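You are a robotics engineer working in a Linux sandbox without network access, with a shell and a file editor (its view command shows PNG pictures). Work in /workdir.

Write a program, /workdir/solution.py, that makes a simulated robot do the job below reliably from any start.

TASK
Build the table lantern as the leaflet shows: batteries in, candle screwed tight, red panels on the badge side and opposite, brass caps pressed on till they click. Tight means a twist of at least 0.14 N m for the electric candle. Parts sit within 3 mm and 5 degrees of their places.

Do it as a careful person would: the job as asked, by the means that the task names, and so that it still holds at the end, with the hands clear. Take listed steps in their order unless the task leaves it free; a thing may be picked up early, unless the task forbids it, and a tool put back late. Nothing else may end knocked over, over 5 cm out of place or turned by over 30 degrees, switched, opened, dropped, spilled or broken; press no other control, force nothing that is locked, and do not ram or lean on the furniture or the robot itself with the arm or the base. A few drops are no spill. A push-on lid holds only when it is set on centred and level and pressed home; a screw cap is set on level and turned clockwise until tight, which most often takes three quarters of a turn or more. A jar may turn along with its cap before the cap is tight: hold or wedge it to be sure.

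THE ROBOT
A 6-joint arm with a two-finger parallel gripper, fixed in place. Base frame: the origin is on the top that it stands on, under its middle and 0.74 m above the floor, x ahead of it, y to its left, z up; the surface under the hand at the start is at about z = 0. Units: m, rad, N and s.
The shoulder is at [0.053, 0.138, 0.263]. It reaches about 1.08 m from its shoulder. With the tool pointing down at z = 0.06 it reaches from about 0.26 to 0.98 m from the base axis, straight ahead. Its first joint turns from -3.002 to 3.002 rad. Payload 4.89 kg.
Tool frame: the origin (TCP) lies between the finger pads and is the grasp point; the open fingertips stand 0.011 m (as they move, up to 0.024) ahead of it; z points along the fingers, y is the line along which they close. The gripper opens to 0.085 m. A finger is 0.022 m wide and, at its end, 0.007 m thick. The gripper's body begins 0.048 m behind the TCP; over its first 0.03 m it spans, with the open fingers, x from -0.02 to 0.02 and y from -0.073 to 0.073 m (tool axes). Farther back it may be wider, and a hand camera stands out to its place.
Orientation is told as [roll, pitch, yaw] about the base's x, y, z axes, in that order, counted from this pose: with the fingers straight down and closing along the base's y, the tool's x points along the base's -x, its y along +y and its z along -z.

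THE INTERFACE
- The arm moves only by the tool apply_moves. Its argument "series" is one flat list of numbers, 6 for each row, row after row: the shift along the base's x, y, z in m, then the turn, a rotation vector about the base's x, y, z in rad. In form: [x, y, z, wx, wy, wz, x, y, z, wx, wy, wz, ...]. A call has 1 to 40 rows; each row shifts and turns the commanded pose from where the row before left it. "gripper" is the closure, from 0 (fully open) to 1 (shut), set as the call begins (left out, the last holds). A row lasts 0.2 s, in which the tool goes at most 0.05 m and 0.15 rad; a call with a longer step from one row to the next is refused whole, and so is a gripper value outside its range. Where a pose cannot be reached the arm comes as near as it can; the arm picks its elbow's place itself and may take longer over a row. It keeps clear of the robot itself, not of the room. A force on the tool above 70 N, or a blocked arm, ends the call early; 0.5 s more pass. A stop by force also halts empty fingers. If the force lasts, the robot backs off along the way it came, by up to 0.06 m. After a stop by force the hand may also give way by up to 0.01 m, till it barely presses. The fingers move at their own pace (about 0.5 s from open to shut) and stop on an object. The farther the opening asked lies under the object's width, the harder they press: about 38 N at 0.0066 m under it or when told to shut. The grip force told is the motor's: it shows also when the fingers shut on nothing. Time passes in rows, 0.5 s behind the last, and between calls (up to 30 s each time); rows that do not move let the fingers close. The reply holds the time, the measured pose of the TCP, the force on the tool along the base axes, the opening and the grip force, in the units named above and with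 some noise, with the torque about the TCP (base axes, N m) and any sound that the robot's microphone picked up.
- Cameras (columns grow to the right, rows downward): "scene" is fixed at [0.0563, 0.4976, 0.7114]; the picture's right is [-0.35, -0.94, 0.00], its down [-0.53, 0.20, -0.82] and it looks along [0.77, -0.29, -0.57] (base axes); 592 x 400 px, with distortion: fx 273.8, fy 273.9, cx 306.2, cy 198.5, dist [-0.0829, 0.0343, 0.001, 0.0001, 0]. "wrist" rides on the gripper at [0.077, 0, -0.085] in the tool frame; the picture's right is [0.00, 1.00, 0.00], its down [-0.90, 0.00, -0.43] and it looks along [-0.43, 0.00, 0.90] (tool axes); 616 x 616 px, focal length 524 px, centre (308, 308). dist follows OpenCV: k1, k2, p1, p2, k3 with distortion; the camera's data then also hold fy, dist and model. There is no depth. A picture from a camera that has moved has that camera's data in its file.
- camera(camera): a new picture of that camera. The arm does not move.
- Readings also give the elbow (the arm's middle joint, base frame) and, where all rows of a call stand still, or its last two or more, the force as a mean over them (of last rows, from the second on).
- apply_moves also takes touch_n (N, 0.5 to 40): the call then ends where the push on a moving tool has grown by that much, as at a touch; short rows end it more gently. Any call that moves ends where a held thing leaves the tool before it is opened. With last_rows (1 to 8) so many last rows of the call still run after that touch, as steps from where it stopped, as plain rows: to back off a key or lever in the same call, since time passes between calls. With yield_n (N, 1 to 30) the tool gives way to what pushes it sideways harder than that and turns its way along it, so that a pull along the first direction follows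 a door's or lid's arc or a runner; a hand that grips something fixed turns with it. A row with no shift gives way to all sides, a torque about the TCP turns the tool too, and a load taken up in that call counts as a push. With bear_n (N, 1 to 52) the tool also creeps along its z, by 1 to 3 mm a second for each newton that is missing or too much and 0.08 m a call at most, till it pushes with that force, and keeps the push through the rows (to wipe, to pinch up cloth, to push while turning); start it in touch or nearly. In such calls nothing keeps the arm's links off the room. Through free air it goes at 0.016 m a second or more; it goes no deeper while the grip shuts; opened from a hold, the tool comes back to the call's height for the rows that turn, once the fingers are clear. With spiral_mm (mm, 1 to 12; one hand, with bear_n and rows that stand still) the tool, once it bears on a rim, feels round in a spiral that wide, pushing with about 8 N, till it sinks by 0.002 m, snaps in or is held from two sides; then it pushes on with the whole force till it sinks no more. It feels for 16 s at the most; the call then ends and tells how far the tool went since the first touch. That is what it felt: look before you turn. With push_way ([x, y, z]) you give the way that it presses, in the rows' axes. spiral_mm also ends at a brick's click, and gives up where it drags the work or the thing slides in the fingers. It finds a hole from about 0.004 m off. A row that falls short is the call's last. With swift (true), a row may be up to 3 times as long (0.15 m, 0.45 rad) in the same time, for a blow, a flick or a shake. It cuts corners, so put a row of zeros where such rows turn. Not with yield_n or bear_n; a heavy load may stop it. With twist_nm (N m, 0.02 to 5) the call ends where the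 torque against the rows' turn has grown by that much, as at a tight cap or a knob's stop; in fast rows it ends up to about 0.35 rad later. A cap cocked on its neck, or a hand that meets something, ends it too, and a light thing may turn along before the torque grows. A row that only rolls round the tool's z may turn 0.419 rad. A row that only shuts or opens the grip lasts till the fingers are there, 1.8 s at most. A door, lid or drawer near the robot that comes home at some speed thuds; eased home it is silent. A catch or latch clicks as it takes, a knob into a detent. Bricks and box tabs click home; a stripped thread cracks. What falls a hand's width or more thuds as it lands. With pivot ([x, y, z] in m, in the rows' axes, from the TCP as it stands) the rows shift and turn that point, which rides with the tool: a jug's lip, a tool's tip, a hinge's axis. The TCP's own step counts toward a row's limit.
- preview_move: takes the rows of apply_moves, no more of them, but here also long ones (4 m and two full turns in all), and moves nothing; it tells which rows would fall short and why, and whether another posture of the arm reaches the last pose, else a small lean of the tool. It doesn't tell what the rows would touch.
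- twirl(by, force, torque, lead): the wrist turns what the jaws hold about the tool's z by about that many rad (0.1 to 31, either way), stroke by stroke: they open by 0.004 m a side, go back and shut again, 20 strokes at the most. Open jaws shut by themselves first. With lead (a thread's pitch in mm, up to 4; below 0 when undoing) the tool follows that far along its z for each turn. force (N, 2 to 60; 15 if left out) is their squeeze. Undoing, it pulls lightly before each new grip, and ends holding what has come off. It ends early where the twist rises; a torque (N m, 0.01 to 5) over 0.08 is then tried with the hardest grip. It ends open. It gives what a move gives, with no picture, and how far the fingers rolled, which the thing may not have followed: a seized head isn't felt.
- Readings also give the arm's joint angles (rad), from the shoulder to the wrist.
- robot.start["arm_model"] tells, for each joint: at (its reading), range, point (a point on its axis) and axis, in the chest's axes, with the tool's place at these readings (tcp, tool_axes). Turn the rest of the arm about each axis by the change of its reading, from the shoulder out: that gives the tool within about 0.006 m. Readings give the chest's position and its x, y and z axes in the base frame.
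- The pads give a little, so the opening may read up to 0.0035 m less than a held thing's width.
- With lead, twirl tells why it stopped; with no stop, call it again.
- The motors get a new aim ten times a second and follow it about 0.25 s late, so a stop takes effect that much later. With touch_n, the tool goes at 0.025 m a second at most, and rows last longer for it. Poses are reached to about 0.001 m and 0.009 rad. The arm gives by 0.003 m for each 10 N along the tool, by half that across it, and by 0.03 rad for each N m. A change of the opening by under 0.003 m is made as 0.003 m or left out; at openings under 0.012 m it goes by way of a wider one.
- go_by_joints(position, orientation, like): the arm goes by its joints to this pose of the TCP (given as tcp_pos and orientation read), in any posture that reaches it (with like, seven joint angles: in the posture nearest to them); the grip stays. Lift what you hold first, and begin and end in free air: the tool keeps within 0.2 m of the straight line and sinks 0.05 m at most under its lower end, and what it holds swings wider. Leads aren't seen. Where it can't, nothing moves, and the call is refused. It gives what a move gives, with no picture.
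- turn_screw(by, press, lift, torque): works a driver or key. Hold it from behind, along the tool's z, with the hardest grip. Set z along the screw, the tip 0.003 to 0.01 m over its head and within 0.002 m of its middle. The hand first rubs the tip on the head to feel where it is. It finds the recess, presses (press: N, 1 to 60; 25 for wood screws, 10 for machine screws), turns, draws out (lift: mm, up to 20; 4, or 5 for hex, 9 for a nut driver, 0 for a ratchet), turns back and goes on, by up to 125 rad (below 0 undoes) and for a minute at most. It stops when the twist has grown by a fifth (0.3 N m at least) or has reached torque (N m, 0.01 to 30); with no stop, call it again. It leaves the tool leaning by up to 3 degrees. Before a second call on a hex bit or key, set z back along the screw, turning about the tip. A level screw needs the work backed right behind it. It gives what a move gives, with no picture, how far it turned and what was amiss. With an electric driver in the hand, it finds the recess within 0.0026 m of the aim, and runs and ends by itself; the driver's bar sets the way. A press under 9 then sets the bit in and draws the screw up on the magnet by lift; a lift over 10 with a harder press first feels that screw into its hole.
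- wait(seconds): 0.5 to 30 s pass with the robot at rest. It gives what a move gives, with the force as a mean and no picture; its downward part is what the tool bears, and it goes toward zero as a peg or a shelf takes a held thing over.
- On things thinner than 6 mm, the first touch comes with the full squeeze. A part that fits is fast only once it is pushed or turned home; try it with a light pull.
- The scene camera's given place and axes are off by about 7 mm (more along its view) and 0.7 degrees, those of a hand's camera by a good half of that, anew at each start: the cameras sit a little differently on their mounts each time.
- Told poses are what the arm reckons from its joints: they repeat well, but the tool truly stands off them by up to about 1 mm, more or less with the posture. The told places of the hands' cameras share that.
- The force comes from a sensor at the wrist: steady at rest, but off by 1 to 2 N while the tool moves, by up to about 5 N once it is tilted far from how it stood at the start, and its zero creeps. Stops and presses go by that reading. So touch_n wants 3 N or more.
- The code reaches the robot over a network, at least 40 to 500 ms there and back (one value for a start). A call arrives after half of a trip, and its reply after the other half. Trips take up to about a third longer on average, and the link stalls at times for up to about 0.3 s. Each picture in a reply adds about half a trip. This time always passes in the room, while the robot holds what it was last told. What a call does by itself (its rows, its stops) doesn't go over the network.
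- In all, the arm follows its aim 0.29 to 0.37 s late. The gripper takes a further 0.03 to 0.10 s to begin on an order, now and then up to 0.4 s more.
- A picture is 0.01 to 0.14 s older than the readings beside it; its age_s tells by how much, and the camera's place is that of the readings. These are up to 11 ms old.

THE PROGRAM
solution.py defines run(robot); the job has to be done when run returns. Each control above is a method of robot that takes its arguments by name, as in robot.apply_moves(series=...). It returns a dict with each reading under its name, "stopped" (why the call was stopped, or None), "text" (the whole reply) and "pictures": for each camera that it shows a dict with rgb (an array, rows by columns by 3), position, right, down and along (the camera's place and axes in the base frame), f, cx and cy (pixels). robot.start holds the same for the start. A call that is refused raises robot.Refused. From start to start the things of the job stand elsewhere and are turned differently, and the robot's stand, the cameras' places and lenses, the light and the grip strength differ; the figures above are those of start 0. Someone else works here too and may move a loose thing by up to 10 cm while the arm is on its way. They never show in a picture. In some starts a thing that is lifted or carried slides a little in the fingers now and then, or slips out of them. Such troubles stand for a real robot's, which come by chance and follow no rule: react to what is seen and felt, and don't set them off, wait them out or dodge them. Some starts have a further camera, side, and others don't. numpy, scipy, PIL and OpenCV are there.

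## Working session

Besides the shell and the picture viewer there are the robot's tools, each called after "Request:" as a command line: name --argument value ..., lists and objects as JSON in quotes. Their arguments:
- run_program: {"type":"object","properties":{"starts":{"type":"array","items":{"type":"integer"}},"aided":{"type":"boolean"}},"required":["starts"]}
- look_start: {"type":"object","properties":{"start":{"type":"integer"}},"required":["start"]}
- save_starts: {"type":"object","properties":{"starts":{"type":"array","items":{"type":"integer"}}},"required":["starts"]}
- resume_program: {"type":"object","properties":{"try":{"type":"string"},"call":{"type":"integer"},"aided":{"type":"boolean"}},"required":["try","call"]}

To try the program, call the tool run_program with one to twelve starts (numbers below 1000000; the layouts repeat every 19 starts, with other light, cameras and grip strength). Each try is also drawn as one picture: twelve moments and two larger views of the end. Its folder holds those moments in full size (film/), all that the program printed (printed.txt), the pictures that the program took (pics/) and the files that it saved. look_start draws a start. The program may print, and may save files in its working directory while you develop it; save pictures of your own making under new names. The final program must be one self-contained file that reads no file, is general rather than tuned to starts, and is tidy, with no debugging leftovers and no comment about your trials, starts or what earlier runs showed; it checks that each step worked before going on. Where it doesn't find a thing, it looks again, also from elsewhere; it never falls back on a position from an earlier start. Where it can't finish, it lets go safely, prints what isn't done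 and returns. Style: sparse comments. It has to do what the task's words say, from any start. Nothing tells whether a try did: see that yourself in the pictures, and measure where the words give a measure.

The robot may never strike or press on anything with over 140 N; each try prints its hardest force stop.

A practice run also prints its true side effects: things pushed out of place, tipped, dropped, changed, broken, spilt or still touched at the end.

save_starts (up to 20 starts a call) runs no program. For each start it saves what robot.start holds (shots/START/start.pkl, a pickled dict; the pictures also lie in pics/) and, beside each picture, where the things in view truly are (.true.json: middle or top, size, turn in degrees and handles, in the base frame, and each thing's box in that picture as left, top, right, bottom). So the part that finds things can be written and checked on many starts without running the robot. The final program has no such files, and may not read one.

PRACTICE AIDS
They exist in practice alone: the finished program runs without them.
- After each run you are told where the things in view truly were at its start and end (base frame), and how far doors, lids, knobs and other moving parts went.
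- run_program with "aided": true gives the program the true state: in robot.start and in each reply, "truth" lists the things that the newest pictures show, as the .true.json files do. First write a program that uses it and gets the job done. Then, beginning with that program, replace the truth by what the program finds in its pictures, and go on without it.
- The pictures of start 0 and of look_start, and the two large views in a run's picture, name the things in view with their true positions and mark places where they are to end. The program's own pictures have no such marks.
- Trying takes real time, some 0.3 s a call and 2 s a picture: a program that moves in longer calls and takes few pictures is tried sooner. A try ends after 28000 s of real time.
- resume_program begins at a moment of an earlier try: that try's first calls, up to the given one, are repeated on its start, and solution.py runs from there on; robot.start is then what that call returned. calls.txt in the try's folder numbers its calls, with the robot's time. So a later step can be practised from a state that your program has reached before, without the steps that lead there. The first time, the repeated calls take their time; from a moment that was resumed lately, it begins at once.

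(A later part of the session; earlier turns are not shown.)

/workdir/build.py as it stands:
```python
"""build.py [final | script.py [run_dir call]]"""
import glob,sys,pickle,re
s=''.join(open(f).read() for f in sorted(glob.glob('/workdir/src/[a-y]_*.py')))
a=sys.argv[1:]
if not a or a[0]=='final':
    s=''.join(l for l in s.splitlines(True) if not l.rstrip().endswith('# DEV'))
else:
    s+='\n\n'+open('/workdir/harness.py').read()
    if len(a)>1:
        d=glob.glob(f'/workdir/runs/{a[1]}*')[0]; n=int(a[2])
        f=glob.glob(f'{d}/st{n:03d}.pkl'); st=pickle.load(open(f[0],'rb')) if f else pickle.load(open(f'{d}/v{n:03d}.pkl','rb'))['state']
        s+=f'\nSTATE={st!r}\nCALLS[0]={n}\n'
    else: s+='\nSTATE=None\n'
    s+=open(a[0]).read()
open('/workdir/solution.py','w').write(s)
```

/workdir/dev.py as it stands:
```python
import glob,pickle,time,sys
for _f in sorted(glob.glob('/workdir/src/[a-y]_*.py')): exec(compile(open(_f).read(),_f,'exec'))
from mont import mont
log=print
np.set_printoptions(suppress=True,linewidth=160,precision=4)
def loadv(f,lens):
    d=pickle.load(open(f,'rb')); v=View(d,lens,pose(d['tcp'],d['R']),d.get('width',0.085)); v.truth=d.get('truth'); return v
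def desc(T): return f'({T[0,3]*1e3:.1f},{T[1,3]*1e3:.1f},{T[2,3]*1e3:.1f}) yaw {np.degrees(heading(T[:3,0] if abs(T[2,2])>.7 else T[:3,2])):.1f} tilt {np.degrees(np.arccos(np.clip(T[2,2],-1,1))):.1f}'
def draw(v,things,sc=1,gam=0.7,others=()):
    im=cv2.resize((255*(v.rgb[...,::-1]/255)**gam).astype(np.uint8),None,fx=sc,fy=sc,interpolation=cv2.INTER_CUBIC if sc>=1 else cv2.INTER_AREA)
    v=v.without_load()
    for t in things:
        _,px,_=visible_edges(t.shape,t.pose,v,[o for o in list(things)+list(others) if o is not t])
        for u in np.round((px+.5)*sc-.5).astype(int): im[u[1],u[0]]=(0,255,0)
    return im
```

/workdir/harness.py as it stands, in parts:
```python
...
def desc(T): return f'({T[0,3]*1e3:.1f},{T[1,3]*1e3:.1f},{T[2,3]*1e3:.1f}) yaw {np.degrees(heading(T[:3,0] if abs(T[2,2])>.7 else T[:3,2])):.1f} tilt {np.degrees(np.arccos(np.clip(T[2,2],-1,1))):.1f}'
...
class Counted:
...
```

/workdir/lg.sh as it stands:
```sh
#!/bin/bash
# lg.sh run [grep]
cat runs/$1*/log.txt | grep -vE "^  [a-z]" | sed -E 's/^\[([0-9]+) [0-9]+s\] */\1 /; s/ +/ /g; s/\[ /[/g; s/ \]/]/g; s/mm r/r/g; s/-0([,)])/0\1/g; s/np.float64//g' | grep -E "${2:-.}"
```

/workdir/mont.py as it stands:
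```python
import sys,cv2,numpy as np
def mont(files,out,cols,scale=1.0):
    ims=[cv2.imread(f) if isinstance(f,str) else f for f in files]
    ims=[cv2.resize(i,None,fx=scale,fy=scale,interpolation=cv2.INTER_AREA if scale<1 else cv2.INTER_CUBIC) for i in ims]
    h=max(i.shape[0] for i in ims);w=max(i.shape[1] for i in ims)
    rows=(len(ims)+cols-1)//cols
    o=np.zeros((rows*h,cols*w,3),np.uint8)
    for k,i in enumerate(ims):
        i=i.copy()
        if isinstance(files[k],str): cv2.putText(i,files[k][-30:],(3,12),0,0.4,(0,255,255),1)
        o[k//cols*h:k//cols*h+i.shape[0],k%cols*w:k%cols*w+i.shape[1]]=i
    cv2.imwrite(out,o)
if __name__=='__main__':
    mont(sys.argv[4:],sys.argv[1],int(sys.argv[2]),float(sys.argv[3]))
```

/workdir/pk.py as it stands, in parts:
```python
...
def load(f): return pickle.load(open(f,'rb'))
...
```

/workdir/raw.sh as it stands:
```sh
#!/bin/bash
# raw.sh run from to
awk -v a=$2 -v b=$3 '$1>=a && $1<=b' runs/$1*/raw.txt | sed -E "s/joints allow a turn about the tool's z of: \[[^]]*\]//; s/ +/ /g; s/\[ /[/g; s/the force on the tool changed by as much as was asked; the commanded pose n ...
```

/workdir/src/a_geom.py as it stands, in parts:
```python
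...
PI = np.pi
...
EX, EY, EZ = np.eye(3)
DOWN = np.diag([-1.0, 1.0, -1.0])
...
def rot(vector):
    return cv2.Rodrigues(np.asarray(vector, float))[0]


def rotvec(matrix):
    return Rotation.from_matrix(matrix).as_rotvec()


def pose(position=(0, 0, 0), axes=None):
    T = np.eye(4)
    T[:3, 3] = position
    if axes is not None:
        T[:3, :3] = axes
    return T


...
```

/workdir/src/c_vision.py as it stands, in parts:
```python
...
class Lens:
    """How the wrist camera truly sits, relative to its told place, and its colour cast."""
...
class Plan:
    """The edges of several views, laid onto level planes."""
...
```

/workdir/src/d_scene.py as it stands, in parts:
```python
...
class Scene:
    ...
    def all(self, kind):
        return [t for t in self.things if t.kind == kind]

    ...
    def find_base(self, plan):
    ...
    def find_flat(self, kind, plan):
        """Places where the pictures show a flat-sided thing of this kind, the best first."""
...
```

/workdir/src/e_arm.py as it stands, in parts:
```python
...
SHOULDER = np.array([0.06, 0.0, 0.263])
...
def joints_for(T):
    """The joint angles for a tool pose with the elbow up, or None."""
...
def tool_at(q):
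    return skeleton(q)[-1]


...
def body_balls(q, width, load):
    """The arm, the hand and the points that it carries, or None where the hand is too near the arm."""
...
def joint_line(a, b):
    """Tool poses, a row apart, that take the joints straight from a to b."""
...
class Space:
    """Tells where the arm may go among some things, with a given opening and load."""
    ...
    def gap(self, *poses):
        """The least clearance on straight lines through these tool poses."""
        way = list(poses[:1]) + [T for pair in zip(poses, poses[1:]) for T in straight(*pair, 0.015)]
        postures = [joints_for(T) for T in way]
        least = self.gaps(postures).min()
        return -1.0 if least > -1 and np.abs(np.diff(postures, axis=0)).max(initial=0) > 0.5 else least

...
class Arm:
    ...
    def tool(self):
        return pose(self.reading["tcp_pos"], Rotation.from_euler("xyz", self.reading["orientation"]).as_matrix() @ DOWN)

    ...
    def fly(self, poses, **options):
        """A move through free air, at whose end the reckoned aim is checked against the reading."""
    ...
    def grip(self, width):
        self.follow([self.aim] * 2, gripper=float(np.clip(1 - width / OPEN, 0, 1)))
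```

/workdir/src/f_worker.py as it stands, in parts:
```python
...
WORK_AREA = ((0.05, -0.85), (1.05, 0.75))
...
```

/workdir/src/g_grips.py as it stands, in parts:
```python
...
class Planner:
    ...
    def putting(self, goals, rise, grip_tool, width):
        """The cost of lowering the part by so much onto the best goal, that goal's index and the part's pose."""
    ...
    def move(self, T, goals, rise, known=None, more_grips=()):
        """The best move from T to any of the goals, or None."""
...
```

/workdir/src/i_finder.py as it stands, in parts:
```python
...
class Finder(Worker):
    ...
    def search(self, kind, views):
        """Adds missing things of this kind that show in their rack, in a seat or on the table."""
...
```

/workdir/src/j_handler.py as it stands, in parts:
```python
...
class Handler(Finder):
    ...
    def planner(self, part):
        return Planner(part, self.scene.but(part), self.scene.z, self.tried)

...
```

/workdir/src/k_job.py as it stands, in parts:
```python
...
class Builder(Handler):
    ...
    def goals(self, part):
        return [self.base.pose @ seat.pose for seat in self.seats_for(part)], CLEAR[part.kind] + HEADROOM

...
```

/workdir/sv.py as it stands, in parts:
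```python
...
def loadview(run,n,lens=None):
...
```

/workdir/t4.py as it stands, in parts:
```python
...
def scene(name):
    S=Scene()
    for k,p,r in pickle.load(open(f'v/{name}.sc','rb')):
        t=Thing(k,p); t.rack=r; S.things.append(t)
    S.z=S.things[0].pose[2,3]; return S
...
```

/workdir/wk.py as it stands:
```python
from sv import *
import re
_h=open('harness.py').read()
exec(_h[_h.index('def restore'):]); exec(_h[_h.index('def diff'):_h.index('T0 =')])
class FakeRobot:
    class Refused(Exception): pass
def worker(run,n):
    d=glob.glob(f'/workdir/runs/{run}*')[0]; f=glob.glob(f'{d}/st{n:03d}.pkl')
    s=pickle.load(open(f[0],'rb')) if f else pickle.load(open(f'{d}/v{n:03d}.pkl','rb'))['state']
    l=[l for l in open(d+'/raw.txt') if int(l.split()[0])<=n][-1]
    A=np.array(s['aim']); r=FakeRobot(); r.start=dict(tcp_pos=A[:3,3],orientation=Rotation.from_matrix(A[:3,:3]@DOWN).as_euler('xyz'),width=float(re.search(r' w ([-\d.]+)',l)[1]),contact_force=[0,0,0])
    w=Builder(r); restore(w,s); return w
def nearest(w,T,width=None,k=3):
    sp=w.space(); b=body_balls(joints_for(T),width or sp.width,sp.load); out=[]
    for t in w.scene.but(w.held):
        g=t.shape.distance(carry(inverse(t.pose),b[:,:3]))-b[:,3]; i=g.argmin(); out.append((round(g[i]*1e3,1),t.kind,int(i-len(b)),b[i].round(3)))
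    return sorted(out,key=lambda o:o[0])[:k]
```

View /workdir/v/a.png

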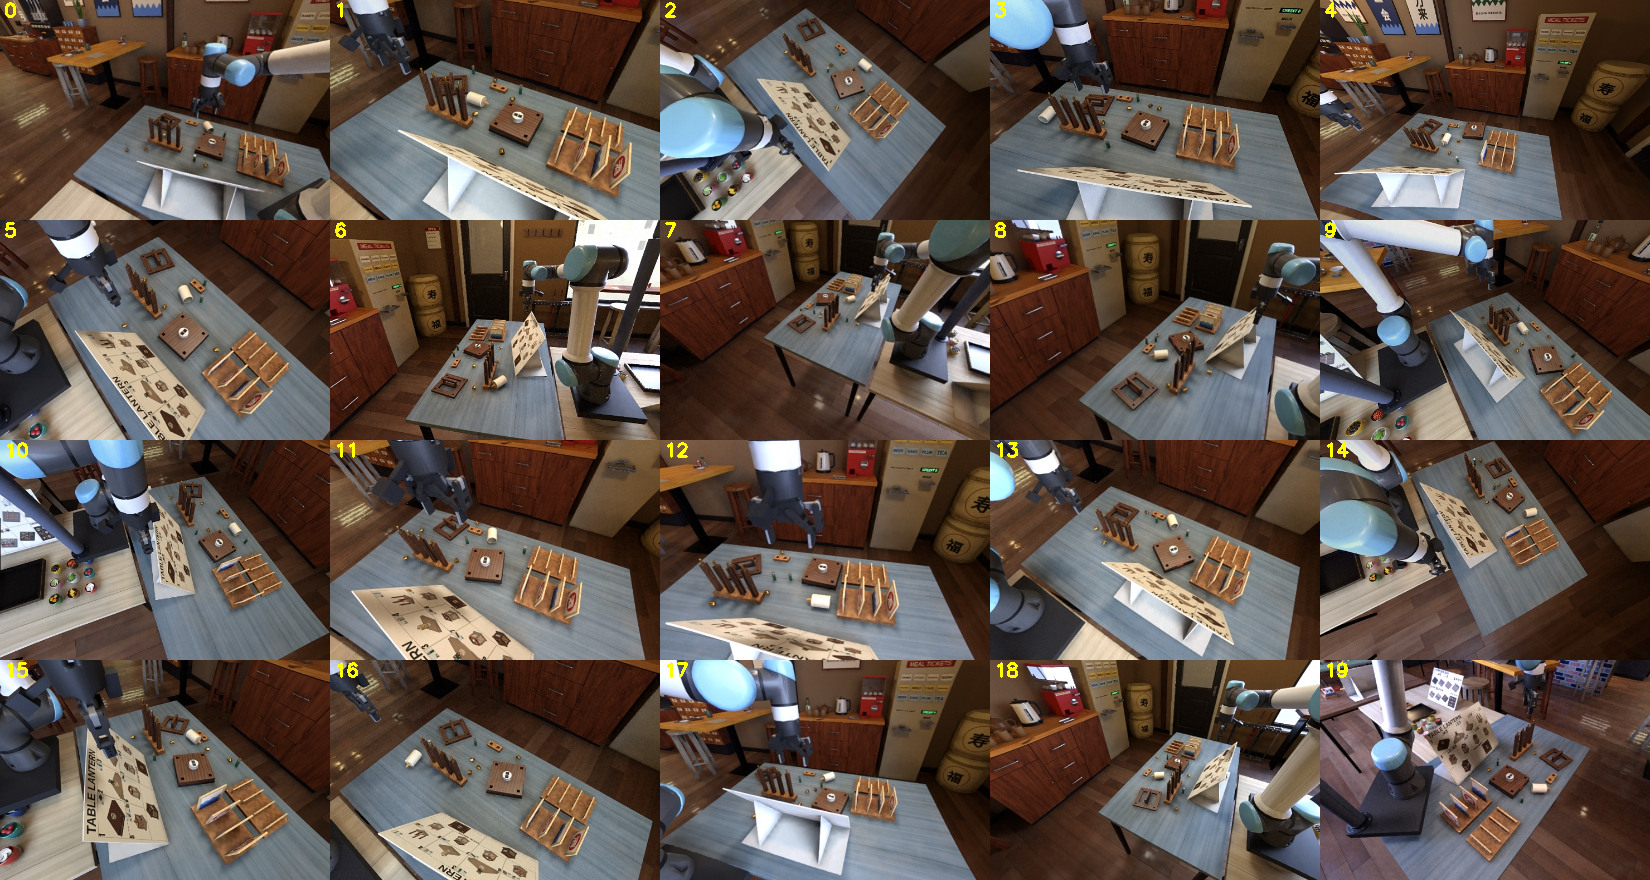

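```bash
cd /workdir && grep -h "  leaflet" runs/025_start38/log.txt; ./raw.sh 026_start57 1 4 | cut -c1-120; cat > t18.py <<'EOF'
from wk import *
lf=worker('025_start38',100).scene.all('leaflet')[0]
sp=Space([lf],0)
for z,r,p in ((.42,.4,.44),(.42,.6,.12),(.62,.33,.44)):
  print(z,r,[(b,round(sp.gap(pose((*(SHOULDER[:2]+r*np.array([np.cos(a),np.sin(a)])),z),rot(EZ*a)@rot(EY*p)@DOWN))*1e3)) for b in range(-50,51,10) for a in [np.radians(b)]])
for d in sorted(glob.glob('runs/026*')):
    ns=[int(f[-7:-4]) for f in sorted(glob.glob(d+'/v0*.pkl'))][:10]
    lens=Lens(); vs=[loadview(d[5:],n,lens) for n in ns]
    sc=Scene(); plan=Plan(vs,*WORK_AREA); b=sc.find_base(plan); sc.things=[b]; sc.z=b.pose[2,3]
    f=sc.find_flat('leaflet',plan)
    print(d[-2:],round(sc.z,3),[(desc(x.pose)[:-9],round(x.score,2),x.count) for x in f[:3]])
EOF
python3 t18.py; python3 sv.py 026_start47 3 5 7 15 17 20 22 && true
```

```text
  leaflet (473.6,236.1,0.0) yaw 64.1 tilt 0.0
1 4 [-0. -0. 97.7 -0. 2. -0. ] {} t 1.6 [492.3 227.5 420. ] [0.0,-0.002,0.002] F [1.0,0.6,-0.1] M [-0.12,0.15,-0.03] w 0
2 10 [-50.01 -344.83 0. 64.2 423.91 -313.66] {} t 4.4 [442.4 -116.7 419.6] [-0.001,0.442,-0.298] F [0.4,0.5,-0.4] M [-0.
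4 7 [0.02 233.85 0.07 0.17 -0.37 593.57] {} t 6.8 [442.3 116.9 419.9] [0.0,0.438,0.295] F [0.3,0.2,-0.5] M [-0.05,0.08,-Traceback (most recent call last):
  File "/workdir/t18.py", line 2, in <module>
    lf=worker('025_start38',100).scene.all('leaflet')[0]
       ~~~~~~^^^^^^^^^^^^^^^^^^^
  File "/workdir/wk.py", line 9, in worker
    s=pickle.load(open(f[0],'rb')) if f else pickle.load(open(f'{d}/v{n:03d}.pkl','rb'))['state']
                                                         ~~~~^^^^^^^^^^^^^^^^^^^^^^^^^^
FileNotFoundError: [Errno 2] No such file or directory: '/workdir/runs/025_start38/v100.pkl'
```

View /workdir/v/a.png

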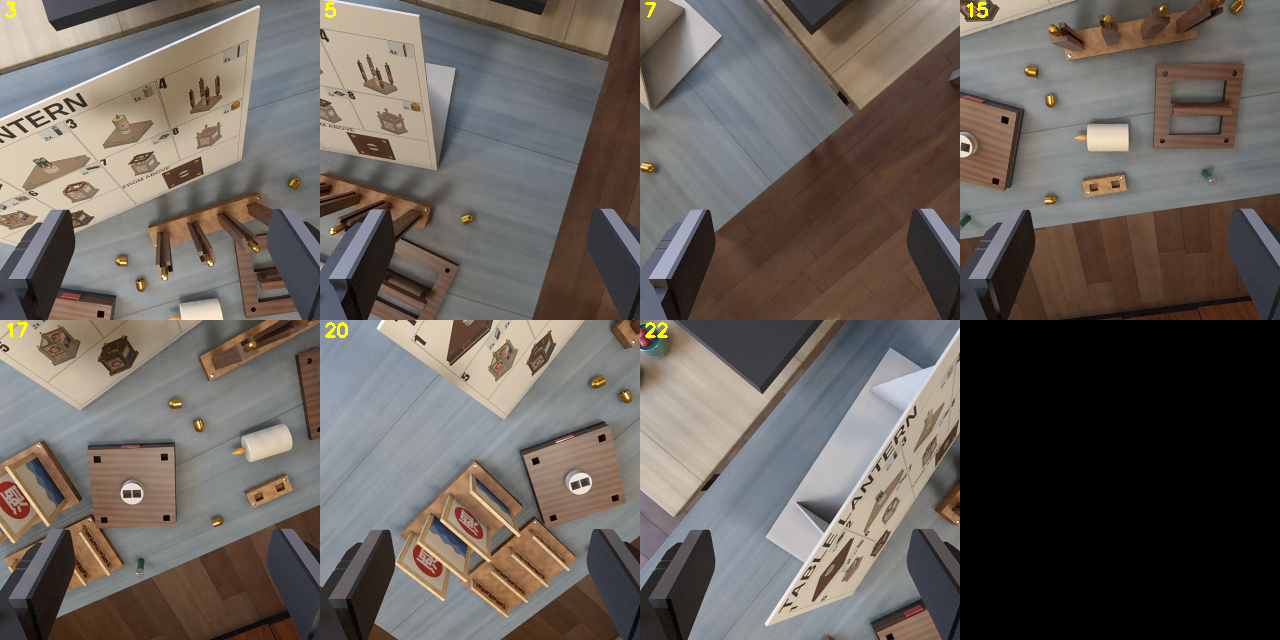

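```bash
cd /workdir && sed -i "s/^lf=.*/lf=Thing('leaflet',level(.4736,.2361,0,np.radians(64.1)))/" t18.py && python3 t18.py
```

```text
0.42 0.4 [(-50, -3), (-40, -6), (-30, 3), (-20, 19), (-10, 40), (0, 40), (10, 40), (20, 40), (30, 40), (40, 40), (50, 40)]
0.42 0.6 [(-50, -5), (-40, -4), (-30, 7), (-20, 26), (-10, 40), (0, 40), (10, 40), (20, 40), (30, 40), (40, 40), (50, 40)]
0.62 0.33 [(-50, -1), (-40, -6), (-30, -1), (-20, 15), (-10, 35), (0, 40), (10, 40), (20, 40), (30, 40), (40, 40), (50, 40)]
47 0.019 [('(868.4,-27.9,19.4) yaw 90.3', 0.91, 53), ('(868.1,38.1,19.4) yaw 90.3', 0.86, 54), ('(868.8,-93.9,19.4) yaw 90.3', 0.77, 55)]
48 0.03 [('(863.6,-104.5,29.8) yaw 89.9', 0.68, 52), ('(424.4,-353.1,29.8) yaw 78.4', 0.63, 368), ('(863.7,-170.2,29.8) yaw 90.1', 0.55, 51)]
49 0.026 [('(475.5,-390.3,26.2) yaw 80.0', 0.45, 369), ('(454.5,-496.2,26.2) yaw 79.7', 0.36, 265), ('(466.1,-432.5,26.2) yaw 79.7', 0.35, 325)]
50 0.015 [('(869.2,-36.0,15.1) yaw 90.2', 0.82, 58), ('(868.9,34.0,15.1) yaw 90.2', 0.79, 58), ('(447.4,-382.2,15.1) yaw 86.6', 0.77, 340)]
51 0.017 [('(870.1,-30.3,16.7) yaw 90.0', 0.81, 55), ('(870.1,35.7,16.7) yaw 90.1', 0.74, 55), ('(870.2,-96.3,16.7) yaw 90.1', 0.67, 56)]
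52 0.017 [('(483.5,-326.3,17.2) yaw 96.5', 0.72, 425), ('(492.1,-401.3,17.2) yaw 96.6', 0.6, 346), ('(471.1,-218.0,17.2) yaw 96.5', 0.44, 499)]
53 0.017 [('(478.1,-334.3,17.2) yaw 80.4', 0.48, 427), ('(468.3,-411.5,17.2) yaw 80.7', 0.43, 356), ('(491.0,-257.8,17.2) yaw 80.4', 0.32, 521)]
54 0.016 [('(476.1,-389.4,15.6) yaw 101.4', 0.51, 321), ('(454.4,-283.8,15.6) yaw 101.6', 0.29, 436), ('(166.2,-82.3,15.6) yaw -89.9', 0.2, 437)]
55 0.012 [('(869.6,-30.2,12.3) yaw 90.1', 0.65, 60), ('(869.5,35.8,12.3) yaw 90.1', 0.61, 61), ('(869.6,-102.1,12.3) yaw 90.2', 0.54, 59)]
56 0.013 [('(471.5,-261.0,12.6) yaw 86.2', 0.57, 500), ('(468.1,-332.9,12.6) yaw 86.7', 0.41, 436), ('(475.2,-205.0,12.6) yaw 86.2', 0.41, 512)]
57 -0.011 [('(841.5,37.3,-10.7) yaw -134.8', 0.44, 250), ('(435.9,257.4,-10.7) yaw 55.9', 0.43, 464), ('(788.9,-15.5,-10.7) yaw -134.8', 0.43, 303)]
```

```bash
cd /workdir && cat > probe_self.py <<'EOF'
import re
def run(robot):
    w = Builder(Counted(robot)); arm = w.arm
    q0 = np.array([0.0, 0.35, 1.2, 1.55, PI / 2, 0.0])
    arm.fly(joint_line(joints_for(arm.aim), q0)); arm.grip(0.05)
    rng = np.random.default_rng(0); out = []
    for i in range(500):
        q4 = rng.uniform(-0.8, 4.2); q6 = rng.uniform(-2.95, 2.95); q5 = rng.choice([0.3, 2.9], p=[.25, .75])
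        a = q0.copy(); a[5] = q6; b = a.copy()
        if i % 2: b[3] = rng.uniform(0.5, 3.0); c = b.copy(); c[4] = q5
        else: b[4] = rng.uniform(0.5, 2.6); c = b.copy(); c[3] = rng.choice([-1.0, 4.6])
        qs = [q0] + list(np.linspace(q0, b, 11)[1:]) + list(np.linspace(b, c, 31)[1:])
        way = [tool_at(q) for q in qs]
        rows = [(*(B[:3, 3] - A[:3, 3]), *rotvec(B[:3, :3] @ A[:3, :3].T)) for A, B in zip(way, way[1:])]
        try: t = robot.preview_move(series=[float(v) for r in rows for v in r])['text']
        except robot.Refused as e: t = 'REF ' + str(e)
        out.append((np.array(qs), t))
    pickle.dump(out, open('self.pkl', 'wb'))
EOF
python3 build.py probe_self.py
```

```text
(no output)
```

Request:
run_program --starts '[22]' --aided true

```text
start 22: the program ran to its end; ended at 173 s after 502 calls; force stops 0; side effects: none; picture: runs/027_start22/film.png
truly, at the start (base frame, m): lantern base middle [0.66, -0.329, 0.048], turned 171.0 degrees; lantern battery middle [0.545, -0.209, 0.045], turned 152.0 degrees; lantern battery middle [0.847, -0.224, 0.045], turned -47.0 degrees; grooved post middle [0.59, -0.148, 0.122], turned 90.0 degrees; grooved post middle [0.59, -0.092, 0.122], turned 180.0 degrees; grooved post middle [0.59, -0.038, 0.122], turned 90.0 degrees; grooved post middle [0.59, 0.017, 0.122], turned 0.0 degrees; red paper panel middle [0.63, -0.665, 0.08], turned -180.0 degrees; lattice strip middle [0.795, -0.663, 0.043], turned -180.0 degrees; blue paper panel middle [0.63, -0.61, 0.08], turned -180.0 degrees; lattice strip middle [0.795, -0.608, 0.043], turned -180.0 degrees; red paper panel middle [0.63, -0.555, 0.08], turned -180.0 degrees; lattice strip middle [0.795, -0.553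, 0.043], turned -180.0 degrees; blue paper panel middle [0.63, -0.495, 0.08], turned -180.0 degrees; lattice strip middle [0.795, -0.498, 0.043], turned -180.0 degrees; lantern top frame middle [0.764, -0.026, 0.045], turned 97.0 degrees
truly, at the end (base frame, m): lantern base middle [0.66, -0.329, 0.048], turned 171.0 degrees; lantern battery middle [0.545, -0.209, 0.045], turned 152.0 degrees; lantern battery middle [0.847, -0.224, 0.045], turned -47.0 degrees; grooved post middle [0.59, -0.148, 0.122], turned 90.0 degrees; grooved post middle [0.59, -0.092, 0.122], turned 180.0 degrees; grooved post middle [0.59, -0.038, 0.122], turned 90.0 degrees; grooved post middle [0.59, 0.017, 0.122], turned 0.0 degrees; red paper panel middle [0.63, -0.665, 0.08], turned -180.0 degrees; lattice strip middle [0.795, -0.663, 0.043], turned -180.0 degrees; blue paper panel middle [0.63, -0.61, 0.08], turned -180.0 degrees; lattice strip middle [0.795, -0.608, 0.043], turned -180.0 degrees; red paper panel middle [0.63, -0.555, 0.08], turned -180.0 degrees; lattice strip middle [0.795, -0.553, 0.043], turned -180.0 degrees; blue paper panel middle [0.63, -0.495, 0.08], turned -180.0 degrees; lattice strip middle [0.795, -0.498, 0.043], turned -180.0 degrees; lantern top frame middle [0.764, -0.026, 0.045], turned 97.0 degrees
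```

```bash
cd /workdir && cat > t19.py <<'EOF'
from dev import *
import re
D=pickle.load(open(glob.glob('runs/027*/self.pkl')[0],'rb'))
print(collections.Counter(re.sub(r'[-\d.]+','',m) for q,t in D for m in re.findall(r'row \d+: ([^;)]*)',t)[:1]))
print(D[1][1][:400])
good=[];bad=[]
for qs,t in D:
    m=re.search(r"[Rr]ow (\d+): ([^;)]*)",t); k=int(m[1]) if m else 41
    good+=list(qs[1:k])
    if m and 'body' in m[2]: bad.append(qs[k])
good=np.array(good);bad=np.array(bad); pickle.dump((good,bad),open('self2.pkl','wb'))
Z=np.zeros((0,3))
miss=np.array([q for q in bad if body_balls(q,.05,Z) is not None]); print(len(bad),len(miss))
print(miss[np.argsort(miss[:,5])][::3,3:].round(2).tolist())
EOF
python3 t19.py
```

```text
Counter({"the arm would meet the robot's body": 131})
would fall short: row 36, 37, 38, 39, 40 (row 36: the arm would meet the robot's body; short by 0.007 m and 0.035 rad; no clear posture reaches the last pose from here; it does with the tool turned by [0.209, 0.052, -0.157] rad about the base axes)
131 60
[[1.57, 2.81, -2.6], [1.05, 2.77, -2.49], [1.93, 2.68, -2.43], [1.93, 2.68, -2.33], [2.61, 2.68, -2.27], [2.29, 2.68, -2.14], [1.76, 2.72, -2.08], [1.3, 2.72, -1.99], [1.67, 2.68, -1.93], [1.94, 2.68, -1.8], [2.11, 2.77, -1.46], [1.54, 2.81, 0.54], [1.47, 2.72, 0.74], [2.39, 2.68, 0.89], [2.6, 2.68, 1.07], [1.86, 2.68, 1.17], [2.14, 2.68, 1.3], [2.73, 2.68, 1.4], [2.61, 2.72, 1.49], [2.14, 2.86, 1.85]]
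```

```bash
cd /workdir && ./lg.sh 026_start48 | awk '$1>=313 && $1<=366' | cut -c1-150; ./raw.sh 026_start48 318 321 | cut -c1-220; echo; ./lg.sh 026_start51 | awk '$1>=135 && $1<=230' | cut -c1-150
```

```text
313 lower d(0.6,-0.7,0.2)r(4,-9,4) [0.6 0.6 0.6]
315 TAKE frame (690.8,141.8,20.0) yaw 153.8 tilt 0.0 0 [0.01 0.66 1.71 2.37 1.57 -2.67]
319 confirm d(0.2,0.1,0.0)r(0,0,-1) 0.769 226
321 SETBACK the fingers missed the frame
325 slots [(0.0, 0)]
325 search frame ['(690.5,141.6,20.0) yaw 153.8 tilt 0.0']
325 TAKE frame (690.5,141.6,20.0) yaw 153.8 tilt 0.0 0 [0.01 0.66 1.72 2.37 1.57 -2.67]
328 confirm d(-0.0,-0.4,0.0)r(0,0,0) 0.777 225
330 SETBACK the fingers missed the frame
334 slots [(0.0, 0)]
334 search frame ['(690.8,141.8,20.0) yaw 153.8 tilt 0.0']
334 TAKE frame (690.8,141.8,20.0) yaw 153.8 tilt 0.0 0 [0.01 0.66 1.71 2.37 1.57 0.47]
337 confirm d(0.2,0.3,0.0)r(0,0,0) 0.757 223
339 SETBACK the fingers missed the frame
343 slots [(0.0, 0)]
343 search frame ['(690.6,141.6,20.0) yaw 153.8 tilt 0.0']
343 TAKE frame (690.6,141.6,20.0) yaw 153.8 tilt 0.0 0 [0.01 0.66 1.72 2.37 1.57 0.47]
346 confirm d(0.1,-0.2,0.0)r(0,0,0) 0.764 222
348 SETBACK the fingers missed the frame
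352 slots [(0.0, 0)]
352 search frame ['(690.4,141.8,20.0) yaw 153.8 tilt 0.0']
352 TAKE frame (690.4,141.8,20.0) yaw 153.8 tilt 0.0 0.4 [0.09 0.66 1.94 2.94 1.78 -2.63]
355 confirm d(-0.2,-0.1,0.0)r(0,0,0) 0.759 203
357 SETBACK the fingers missed the frame
361 slots [(0.0, 0)]
361 search frame ['(691.6,141.4,20.0) yaw 63.7 tilt 0.0']
361 TAKE frame (691.6,141.4,20.0) yaw 63.7 tilt 0.0 0 [0.01 0.66 1.71 2.37 1.57 -1.1]
364 confirm d(0.0,-0.2,0.0)r(0,0,1) 0.831 222
366 gripped 0.014 d(-0.2,0.3,-0.6)r(0,0,-2) [-0.5 1.2 0.7] 36.5
318 9 [-6.18 45.08 -111.19 -0.71 0.59 552.74] {} t 881.9 [690. 142.7 139.9] [0.002,-0.002,2.688] F [0.4,0.8,-0.5] M [-0.16,0.05,0.01] w 0.03 0.1| hardest press of base,trunk or arm so far: 57 N
320 16 [-0.16 -0.04 -64.79 0.02 -0.07 -0.93] {'touch_n': 6} t 885.6 [690.6 142.6 93.7] [0.002,-0.002,2.688] F [-0.5,0.0,0.8] M [-0.09,-0.05,0.03] w 0.03 0.0 stopped in row 12: TOUCH | hardest press of base,trunk or arm s
321 5 [0. 0. 46.7 ] {} t 887.6 [690.2 142.7 140.1] [0.002,-0.002,2.688] F [0.3,0.4,-1.0] M [-0.09,0.05,0.01] w 0.03 0.0| hardest press of base,trunk or arm so far: 57 N

137 confirm d(-0.2,0.2,-0.1)r(0,-1,2) 0.664 100
139 gripped 0.0182 d(0.1,-0.4,-0.7)r(-3,0,-2) [0.3 -0.5 -0.1] 36.8
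140 PUT 4 [-0.84 0.6 1.45 2.05 1.57 -1.78]
143 TRUE [-0.1 -0.1 -11.6] tilt 0
143 hold d(-0.4,0.1,-0.0)r(0,0,0) 0.541 74
143 SLID d(0.1,0.1,11.9)r(1,-10,0) 0.74 86
143 lantern d(-0.9,0.1,-0.1)r(0,0,-1) 0.778 207
145 true [-0.4 -0.8 -0.5] tilt 0
145 hold d(-0.1,-0.1,0.1)r(-1,9,0) 0.76 98
145 lantern d(0.0,0.3,-0.1)r(0,0,0) 0.743 228
146 lower d(0.1,0.1,6.9)r(0,-1,3) [0. -0.4 -1.1]
147 lower d(-0.1,-0.0,-0.5)r(2,-1,3) [0.2 -0.2 -0.1]
149 TAKE post (540.0,-92.0,25.0) yaw -179.6 tilt 0.0 0.000163 [-0.47 0.18 2.11 2.29 1.57 1.1]
152 confirm d(-0.4,0.4,-0.0)r(4,0,-2) 0.808 98
154 gripped 0.0182 d(-0.0,0.2,-1.1)r(-2,4,2) [0.2 0. -0.1] 36.5
155 PUT 5 [-0.68 0.62 1.42 2.04 1.57 1.53]
158 true [-0.3 -1.2 0.2] tilt 0
158 hold d(-0.3,0.0,-0.0)r(1,-2,0) 0.779 74
158 lantern d(0.1,0.1,-0.1)r(0,0,-1) 0.826 211
159 lower d(0.3,0.6,6.2)r(1,-4,1) [-0.1 -0.3 -0.9]
160 lower d(0.1,0.1,-0.1)r(1,-3,1) [0.5 -0.7 -0.1]
162 TAKE post (540.2,-36.9,25.1) yaw 90.2 tilt 0.1 0.00156 [-0.36 0.16 2.13 2.3 1.57 -1.93]
165 confirm d(-0.1,0.4,-0.0)r(0,0,0) 0.613 100
167 gripped 0.0182 d(0.1,0.2,-0.5)r(3,3,1) [-0.2 0. 0.] 37.2
168 PUT 6 [-0.68 0.38 1.8 2.18 1.57 1.53]
171 true [-0.6 -1.2 -0.1] tilt 0
171 hold d(-0.1,0.0,0.1)r(0,-5,0) 0.806 74
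171 lantern d(0.2,0.0,-0.0)r(0,0,1) 0.753 230
172 lower d(0.7,0.1,5.5)r(0,-6,0) [0. 0. -0.7]
173 lower d(0.7,0.1,0.0)r(-2,-6,0) [-0.7 0.1 0.]
175 TAKE post (540.2,18.0,25.0) yaw 0.3 tilt 0.1 0.000577 [-0.25 0.16 2.14 2.3 1.57 -0.25]
178 confirm d(-0.1,0.2,-0.0)r(0,0,1) 0.683 100
180 gripped 0.0182 d(-0.3,0.2,-0.3)r(-1,-2,-7) [0.4 -0.5 -0.1] 36.9
181 PUT 3 [-0.88 0.36 1.83 2.2 1.57 -0.25]
184 TRUE [-0.3 -1.5 -2.4] tilt 0
184 hold d(-0.5,-0.1,0.1)r(0,-2,0) 0.605 74
184 lantern d(-0.4,-0.1,-0.1)r(0,0,0) 0.743 242
185 lower d(0.7,-0.0,6.8)r(0,-2,-2) [0.1 -0.2 -1.7]
186 lower d(1.0,0.1,2.4)r(0,-2,-2) [0.2 -0.2 0.4]
191 lantern d(0.2,0.3,-0.2)r(0,0,0) 0.627 678
192 PRESS post 0 -7.3
192 pressed False -7.3
193 SETBACK the post is not home
197 slots [(0.3, 28), (0.11, 61), (0.09, 16), (0.0, 0), (0.09, 256)]
197 search post []
199 slots [(0.1, 94), (0.11, 61), (0.09, 16), (0.0, 0), (0.09, 412)]
199 search post []
201 slots [(0.11, 108), (0.15, 42), (0.09, 16), (0.0, 0), (0.12, 549)]
201 search post []
223 slots [(0.08, 580), (0.12, 481), (0.09, 352), (0.07, 463), (0.11, 748)]
223 search post []
223 SETBACK a post is not to be found
229 SETBACK stopped in row 1: the held thing left the tool; the commanded pose is now the measured one
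```

```bash
cd /workdir && ./lg.sh 026_start53 | awk '$1>=140 && $1<=172' | cut -c1-150; ./raw.sh 026_start53 147 158 | cut -c1-200;  ./raw.sh 026_start51 180 193 | cut -c1-200
```

```text
140 TAKE post (589.8,-146.8,24.2) yaw 90.2 tilt 0.1 0.000692 [-0.52 0.31 1.94 2.25 1.57 1.05]
143 confirm d(0.2,0.5,-0.1)r(2,1,-1) 0.761 137
145 gripped 0.018 d(-0.4,0.3,-0.2)r(-1,-3,0) [-0.5 0.3 1.1] 38.7
146 PUT 3 [-0.73 0.73 1.23 1.96 1.57 1.16]
149 true [-0.8 -0.4 -1.8] tilt 0
149 hold d(0.6,-0.9,0.1)r(0,-3,-1) 0.666 130
149 lantern d(0.4,0.6,-0.0)r(0,0,0) 0.726 229
150 lower d(0.1,0.2,6.7)r(0,0,4) [-0.3 -0.4 0.3]
151 lower d(0.3,0.3,2.4)r(2,0,4) [-0.1 -0.3 1.1]
156 lantern d(-0.2,-0.3,0.2)r(0,0,4) 0.576 408
157 PRESS post 0 10.4
158 push [0.12 0.3 10.4] [-0.2 -0.7 4.4]
159 push [0.12 -1. 10.5] [-0.5 -0.2 9.7]
160 push [0.42 -0.5 10.6] [-0.6 -0.9 13.1]
161 push [0.22 -1.1 9.8] [-0.3 -0.9 17.4]
162 pressed False 9.7
163 SETBACK the post is not home
166 lantern d(-0.2,0.0,-0.1)r(0,0,-4) 0.53 406
167 PRESS post 0 9.7
168 push [0.4 -0.35 9.7] [-0.2 -0.4 4.6]
169 push [0.1 -0.05 9.7] [-0.5 -0.2 9.6]
170 push [0. -0.15 9.7] [-0.2 -0.2 13.2]
171 pressed False 9.7
172 SETBACK the post is not home
147 16 [117.23 -250.01 25.29 -3.6 -0.46 -319.71] {} t 391.2 [707.5 -397.2 235. ] [-0.002,-0.009,-1.885] F [-0.1,-0.4,0.5] M [0.08,-0.03,0.01] w 0.018 38.6| 
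148 4 [-0.24 0.17 -19.11 1.61 -1.22 -1.1 ] {'touch_n': 6} t 392.9 [707.6 -397.2 216.2] [0.0,0.0,-1.885] F [-0.3,-0.8,0.1] M [0.11,-0.04,0.01] w 0.018 38.8| 
150 11 [0.13 -0.26 -20.9 3.07 -0.99 -1.12] {'touch_n': 10} t 396.7 [706.7 -396.8 195.5] [0.0,0.0,-1.885] F [-0.3,-0.4,0.3] M [0.04,-0.05,0.02] w 0.018 38.9| 
151 7 [0. 0. -14. ] {'touch_n': 10} t 398.7 [707. -396.7 191.2] [-0.002,0.0,-1.885] F [-0.1,-0.3,1.1] M [0.09,0.06,0.0] w 0.018 39.0 stopped in row 6: TOUCH 
152 2 [0. 0. 0. ] {'gripper': 0.6941176470588235} t 400.5 [707. -396.8 191.2] [-0.002,0.0,-1.885] F [0.2,-0.5,0.7] M [0.06,0.02,0.0] w 0.026 0.0| mean force: [0.26,-0.43,0.69] 
153 4 [0.2 0.13 50.05 0.63 1.88 4.46] {} t 402.2 [707.3 -397. 240.9] [-0.002,0.0,-1.885] F [-0.2,-0.4,-0.4] M [0.06,-0.04,-0.03] w 0.026 0.1| 
154 2 [0. 0. 0. ] {'gripper': 1.0} t 403.7 [707.3 -397. 241. ] [-0.002,0.0,-1.885] F [-0.4,-0.4,-0.1] M [0.07,-0.05,-0.03] w 0.0079 38.9| mean force: [-0.22,-0.55,0.03] 
155 8 [-0.76 1.15 35.29 -0.84 -1.83 -235.15] {} t 406.4 [706.1 -396.2 276.3] [-0.002,0.0,-2.121] F [0.0,-0.8,0.3] M [0.11,0.0,-0.01] w 0.0079 38.6| mean force: [0.06,-0.69,0.21] 
157 19 [0.55 -0.08 -33.05 -0.21 -0.34 4.07] {'touch_n': 4} t 409.7 [707.5 -395.9 261.6] [-0.002,0.0,-2.121] F [-0.1,-0.5,1.1] M [0.04,-0.05,-0.01] w 0.0079 38.5 stopped in row 10: TOUCH 
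158 1 [-0.37 -0. -2.5 ] {} t 410.8 [707. -395.6 261.6] [0.002,0.0,-2.12] F [-0.2,-0.7,4.4] M [0.06,-0.09,0.0] w 0.0079 38.7| 
180 2 [0. 0. 0. ] {'gripper': 1.0} t 554.9 [540. 18.5 180.5] [0.0,-0.005,0.014] F [0.4,-0.5,-0.1] M [0.04,0.06,0.01] w 0.0182 36.9| mean force: [-0.03,-0.48,-0.24] 
181 6 [-0.08 0.02 30. ] {} t 557.6 [539.6 18.6 210.9] [0.0,-0.005,0.014] F [0.0,-0.5,-1.7] M [0.06,-0.02,0.0] w 0.0182 37.1| 
182 20 [-14.25 -372.73 25.62 0.6 -0.09 -643.79] {} t 563.0 [525.9 -354.9 236.5] [0.0,-0.005,-0.63] F [-0.3,-0.4,-1.3] M [0.04,-0.06,0.03] w 0.0182 36.6| 
183 4 [-0.04 0.04 -19.22 0.13 0.17 -0.59] {'touch_n': 6} t 565.0 [525.5 -353.7 216.9] [0.0,-0.003,-0.639] F [0.0,-0.5,-1.2] M [0.06,0.01,0.01] w 0.0182 36.8| 
185 12 [-0.7 0.45 -21.01 0.88 1.5 0.1 ] {'touch_n': 10} t 569.8 [524.9 -354.2 196.6] [0.0,-0.003,-0.639] F [0.1,-0.2,-1.7] M [0.02,0.03,0.03] w 0.0182 37.0| 
186 7 [0. 0. -14. ] {'touch_n': 10} t 571.9 [525.2 -354.3 192.2] [0.0,-0.003,-0.639] F [0.2,-0.2,0.4] M [0.03,0.02,0.04] w 0.0182 37.2 stopped in row 5: TOUCH 
187 2 [0. 0. 0. ] {'gripper': 0.691764705882353} t 573.8 [525.2 -354.3 192.2] [0.0,-0.003,-0.639] F [0.4,-0.1,-0.4] M [0.0,0.05,0.03] w 0.0261 0.0| mean force: [0.27,-0.1,-0.17] 
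188 4 [0.41 -0.25 49.97 -1.21 -1.95 -1.95] {} t 575.8 [525. -354.3 242.3] [0.0,-0.003,-0.639] F [0.2,-0.2,-0.9] M [0.01,0.01,0.01] w 0.0261 0.0| 
189 2 [0. 0. 0. ] {'gripper': 1.0} t 577.6 [525. -354.3 242.5] [0.0,-0.003,-0.639] F [-0.4,-0.6,-0.4] M [0.07,-0.07,0.0] w 0.0079 37.3| mean force: [0.07,-0.17,-0.61] 
190 2 [-0.36 0.11 35. 1.8 2.4 -12.12] {} t 579.6 [524.9 -354.1 277.3] [0.0,-0.003,-0.647] F [0.1,-1.3,-1.7] M [0.18,0.02,0.0] w 0.0079 36.5| 
192 19 [0.36 0.12 -33. 0.13 0.17 0.16] {'touch_n': 4} t 585.6 [525.5 -354.6 245. ] [0.0,-0.003,-0.647] F [-0.2,-0.5,-0.9] M [0.07,-0.01,0.03] w 0.0079 36.7| 
193 5 [0. 0. 33. ] {} t 588.1 [525.1 -354. 277.9] [0.0,-0.003,-0.647] F [-0.2,-0.6,-1.3] M [0.07,-0.02,0.01] w 0.0079 36.7| 
```

```bash
cd /workdir && ./lg.sh 026_start52 | awk '$1>=376 && $1<=420' | cut -c1-150; echo;  ./lg.sh 026_start56 | awk '$1>=405 && $1<=470 || $1>=486 && $1<=530' | grep -v "push\|lantern" | cut -c1-150; python3 sv.py 026_start48 319 364 -o
```

```text
376 push [0.28 -0.56 1.2] [-1.1 0.5 17.2]
377 push [0.88 -0.36 0.4] [-1.6 0. 21.7]
378 pressed True 0.793
379 TAKE cap (722.8,122.3,29.1) yaw 62.4 tilt 90.0 0.859 [0.21 1.07 1.02 1.54 2.14 2.43]
382 confirm d(0.0,0.1,-1.1)r(-4,0,0) 0.701 52
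384 gripped 0.0179 d(-0.9,0.3,1.0)r(-1,-1,-3) [0.6 0.5 0.6] 38.2
385 DOWN (701.0,-55.2,29.1) yaw 30.0 tilt 90.0
389 SETBACK the cap has to be taken anew
389 TAKE cap (701.0,-55.2,29.1) yaw 30.0 tilt 90.0 0.859 [-0.11 1.08 0.98 1.39 2. 2.65]
392 confirm d(0.0,-1.1,0.3)r(26,0,0) 0.733 52
394 gripped 0.0171 d(-1.4,0.9,0.5)r(1,-4,-4) [1.1 -0.2 1.2] 37.7
395 DOWN (704.8,-59.0,29.1) yaw 60.0 tilt 90.0
399 SETBACK the cap has to be taken anew
399 TAKE cap (704.8,-59.0,29.1) yaw 60.0 tilt 90.0 0.859 [-0.03 0.95 1.31 1.83 2.23 2.21]
402 confirm d(0.0,-1.0,-2.7)r(-36,0,0) 0.758 52
404 gripped 0.0171 d(-1.0,-0.1,0.8)r(-3,3,-7) [0.9 0.6 0.9] 37.5
405 DOWN (710.0,-60.3,29.1) yaw 90.0 tilt 90.0
409 SETBACK the cap has to be taken anew
409 TAKE cap (710.0,-60.3,29.1) yaw 90.0 tilt 90.0 0.859 [0. 0.86 1.66 2.52 2.34 1.57]
412 confirm d(0.0,-0.5,-1.2)r(-5,0,0) 0.725 52
414 gripped 0.0171 d(-0.9,-0.5,-0.5)r(3,0,-5) [0.4 1.1 0.4] 37.8
415 PUT 16 [-0.39 0.4 2.06 3.17 1.99 -2.69]
418 hold d(0.7,-0.2,0.0)r(0,-1,0) 0.638 32
418 lantern d(0.6,0.8,-0.2)r(0,0,1) 0.663 497
419 lower d(0.4,0.6,1.9)r(1,0,4) [0. 1. 3.2]

405 confirm d(0.0,0.6,0.5)r(-21,0,0) 0.728 52
407 gripped 0.0172 d(-0.6,0.8,-0.7)r(-2,-1,-4) [-0.9 0.2 2.6] 38.8
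408 PUT 19 [-1.1 0.55 1.51 1.76 0.82 1.15]
411 hold d(0.4,0.3,0.0)r(0,-4,0) 0.721 32
412 lower d(0.0,1.1,3.2)r(3,7,-1) [-0.4 1.2 7.4]
413 lower d(0.3,1.3,3.3)r(2,2,-1) [-0.4 1.4 0.9]
423 PRESS cap 0 1.1
435 pressed False 0.936
436 SETBACK the cap is not home
440 PRESS cap 0 1.2
452 pressed False 0.941
453 SETBACK the cap is not home
457 PRESS cap 0 0.997
469 pressed False 0.973
470 SETBACK the cap is not home
486 pressed False 1.06
487 SETBACK the cap is not home
491 PRESS cap 0 0.9
503 pressed True 0.788
504 TAKE cap (666.0,-203.6,28.2) yaw -75.9 tilt 90.0 0.712 [-0.44 0.71 1.86 2.79 1.82 -2.28]
507 confirm d(0.0,0.1,0.5)r(-8,0,0) 0.73 72
509 gripped 0 d(0.4,-0.5,0.4)r(3,3,-3) [-0.5 0.9 -0.2] 31.4
511 SETBACK the fingers missed the cap
515 slots [(0.0, 0), (0.0, 0)]
517 hint cap (708.0,-161.5,28.2) yaw 13.5 tilt 90.0 0.398 -> ['(712.5,-151.2,28.2) yaw -77.1 tilt 90.0']
517 search cap ['(712.5,-151.2,28.2) yaw -77.1 tilt 90.0']
517 TAKE cap (712.5,-151.2,28.2) yaw -77.1 tilt 90.0 0.55 [-0.49 0.78 1.55 2.21 1.44 0.84]
520 confirm d(0.0,0.3,-0.6)r(8,0,0) 0.622 104
522 gripped 0.0172 d(0.5,0.7,0.6)r(0,-2,0) [0.9 0.5 0.1] 38.8
523 DOWN (681.0,-55.2,28.2) yaw 30.0 tilt 90.0
527 TAKE cap (681.0,-55.2,28.2) yaw 30.0 tilt 90.0 0.859 [-0.12 1.03 1.08 1.45 2. 2.65]
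530 confirm d(0.0,-0.2,2.2)r(4,0,0) 0.777 54
```

View /workdir/v/a.png

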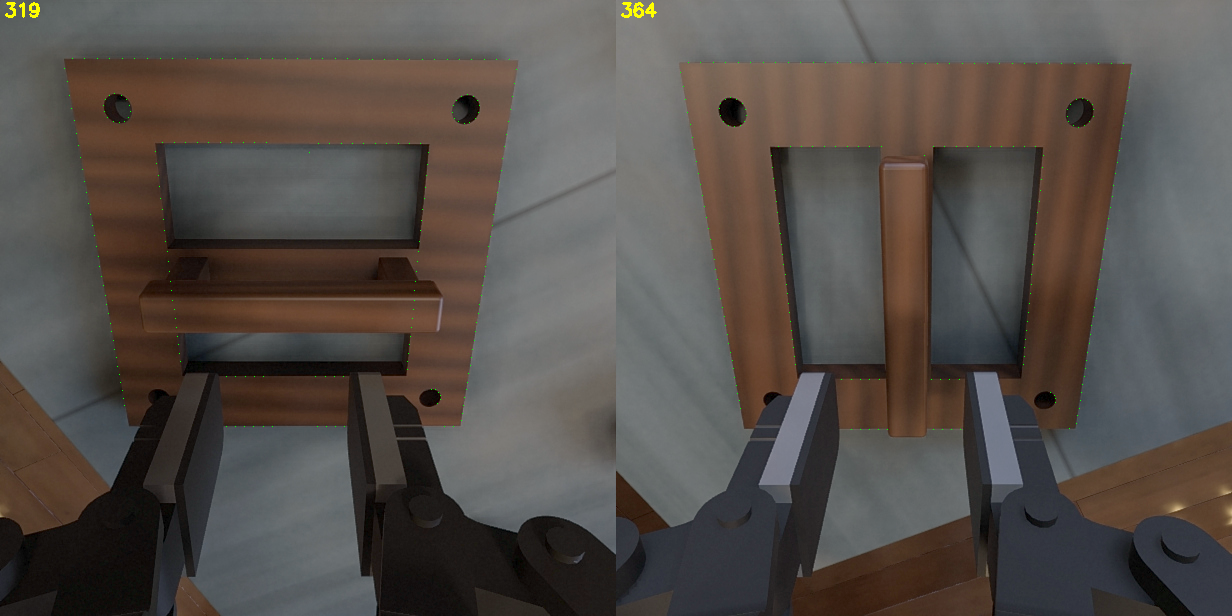

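```bash
cd /workdir && ./raw.sh 026_start56 412 436 | sed -E 's/ M \[[^]]*\]//; s/ t [0-9.]+//' | cut -c1-190 | awk 'NR<=8 || NR>=22'; grep -n "snap\|click" runs/026_start56/raw.txt | sed -E 's/ apply.*\|/ /' | cut -c1-200; cat > t20.py <<'EOF'
from wk import *
for n,err in ((382,(-0.9,0.3,1.0)),(392,(-1.4,.9,.5))):
  w=worker('026_start52',n); part=min(w.scene.all('cap'),key=lambda t:np.linalg.norm(t.centre-w.arm.tool[:3,3]))
  pl=w.planner(part); goals,rise=w.goals(part); m=pl.move(part.pose,goals,rise)
  c,k,P=pl.putting(goals,rise,m.grip.tool,m.grip.width); w.scene.things.remove(part)
  print(m.cost,m.grip.cost,c,rotvec(m.grip.tool[:3,:3]@DOWN),nearest(w,P@m.grip.tool,.026)[:1])
EOF
python3 t20.py
```

```text
412 9 [0.08 0.01 -17.21 2.89 -3.23 1.32] {'touch_n': 10} [605.8 -409.8 245.6] [0.004,0.81,-2.363] F [-0.4,1.2,7.4] w 0.0172 38.3| 
413 7 [0. 0. -7.5 ] {'touch_n': 10} [605.9 -410.1 245.8] [0.003,0.805,-2.364] F [-0.4,1.4,0.9] w 0.0172 39.0 stopped in row 6: TOUCH 
414 1 [-0.39 0.69 -2.5 ] {} [605.8 -409.2 245.7] [0.007,0.812,-2.362] F [-0.2,1.0,6.5] w 0.0172 38.7| 
415 1 [-0.33 0.15 -2.5 ] {} [605.1 -410. 245.4] [0.01,0.815,-2.36] F [0.4,1.5,11.6] w 0.0172 38.4| 
416 1 [0.09 0.63 -2.5 ] {} [605. -409.3 244.2] [0.01,0.819,-2.36] F [-0.2,2.0,16.7] w 0.0172 39.0| heard: snap
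417 2 [0.4 -1.8 7.19 6.39 -16. -1.88] {} [605.4 -409.6 244.5] [0.007,0.817,-2.361] F [0.1,1.3,-1.3] w 0.0172 38.9| 
418 2 [0. 0. 0. ] {'gripper': 0.703529411764706} [605.6 -409.8 244.8] [0.009,0.817,-2.361] F [-0.2,0.9,-0.1] w 0.0256 0.0| mean force: [-0.21,1.08,-0.27] 
419 4 [-25.62 -25.83 34.82 -0.92 1.9 -0.27] {} [580. -435.4 279.8] [0.007,0.817,-2.361] F [-0.2,1.4,-0.4] w 0.0256 0.0| 
434 1 [-0.46 0.34 -2.5 ] {} [618.5 -396.8 261.4] [0.03,-0.005,-2.191] F [-0.7,1.6,51.4] w 0.0 29.2| 
435 6 [2.85 -3.49 26.34 -21.52 -21.49 1.34] {} [619.1 -397. 262.4] [0.032,-0.004,-2.188] F [-0.3,0.7,2.0] w 0.0 28.6| 
436 4 [-0.47 0.96 25. 21.52 21.49 -1.34] {} [618.1 -396.3 286.4] [0.003,-0.002,-2.189] F [0.1,0.3,-0.8] w 0.0 30.9| 
321:400  joints allow a turn about the tool's z of: [1.047, -4.887] heard: snap
335:416  joints allow a turn about the tool's z of: [1.92, -4.189] heard: snap
456:550  joints allow a turn about the tool's z of: [4.712, -1.222] heard: snap
492:590  joints allow a turn about the tool's z of: [4.712, -1.222] heard: snap
0.8585490663236419 0.44999999999999996 0.40854906632364196 [0.  0.8 0. ] [(np.float64(1.9), 'frame', -111, array([ 0.651, -0.226,  0.219,  0.   ]))]
0.8585490663236419 0.44999999999999996 0.40854906632364196 [0.  0.8 0. ] [(np.float64(1.9), 'frame', -111, array([ 0.651, -0.226,  0.219,  0.   ]))]
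```

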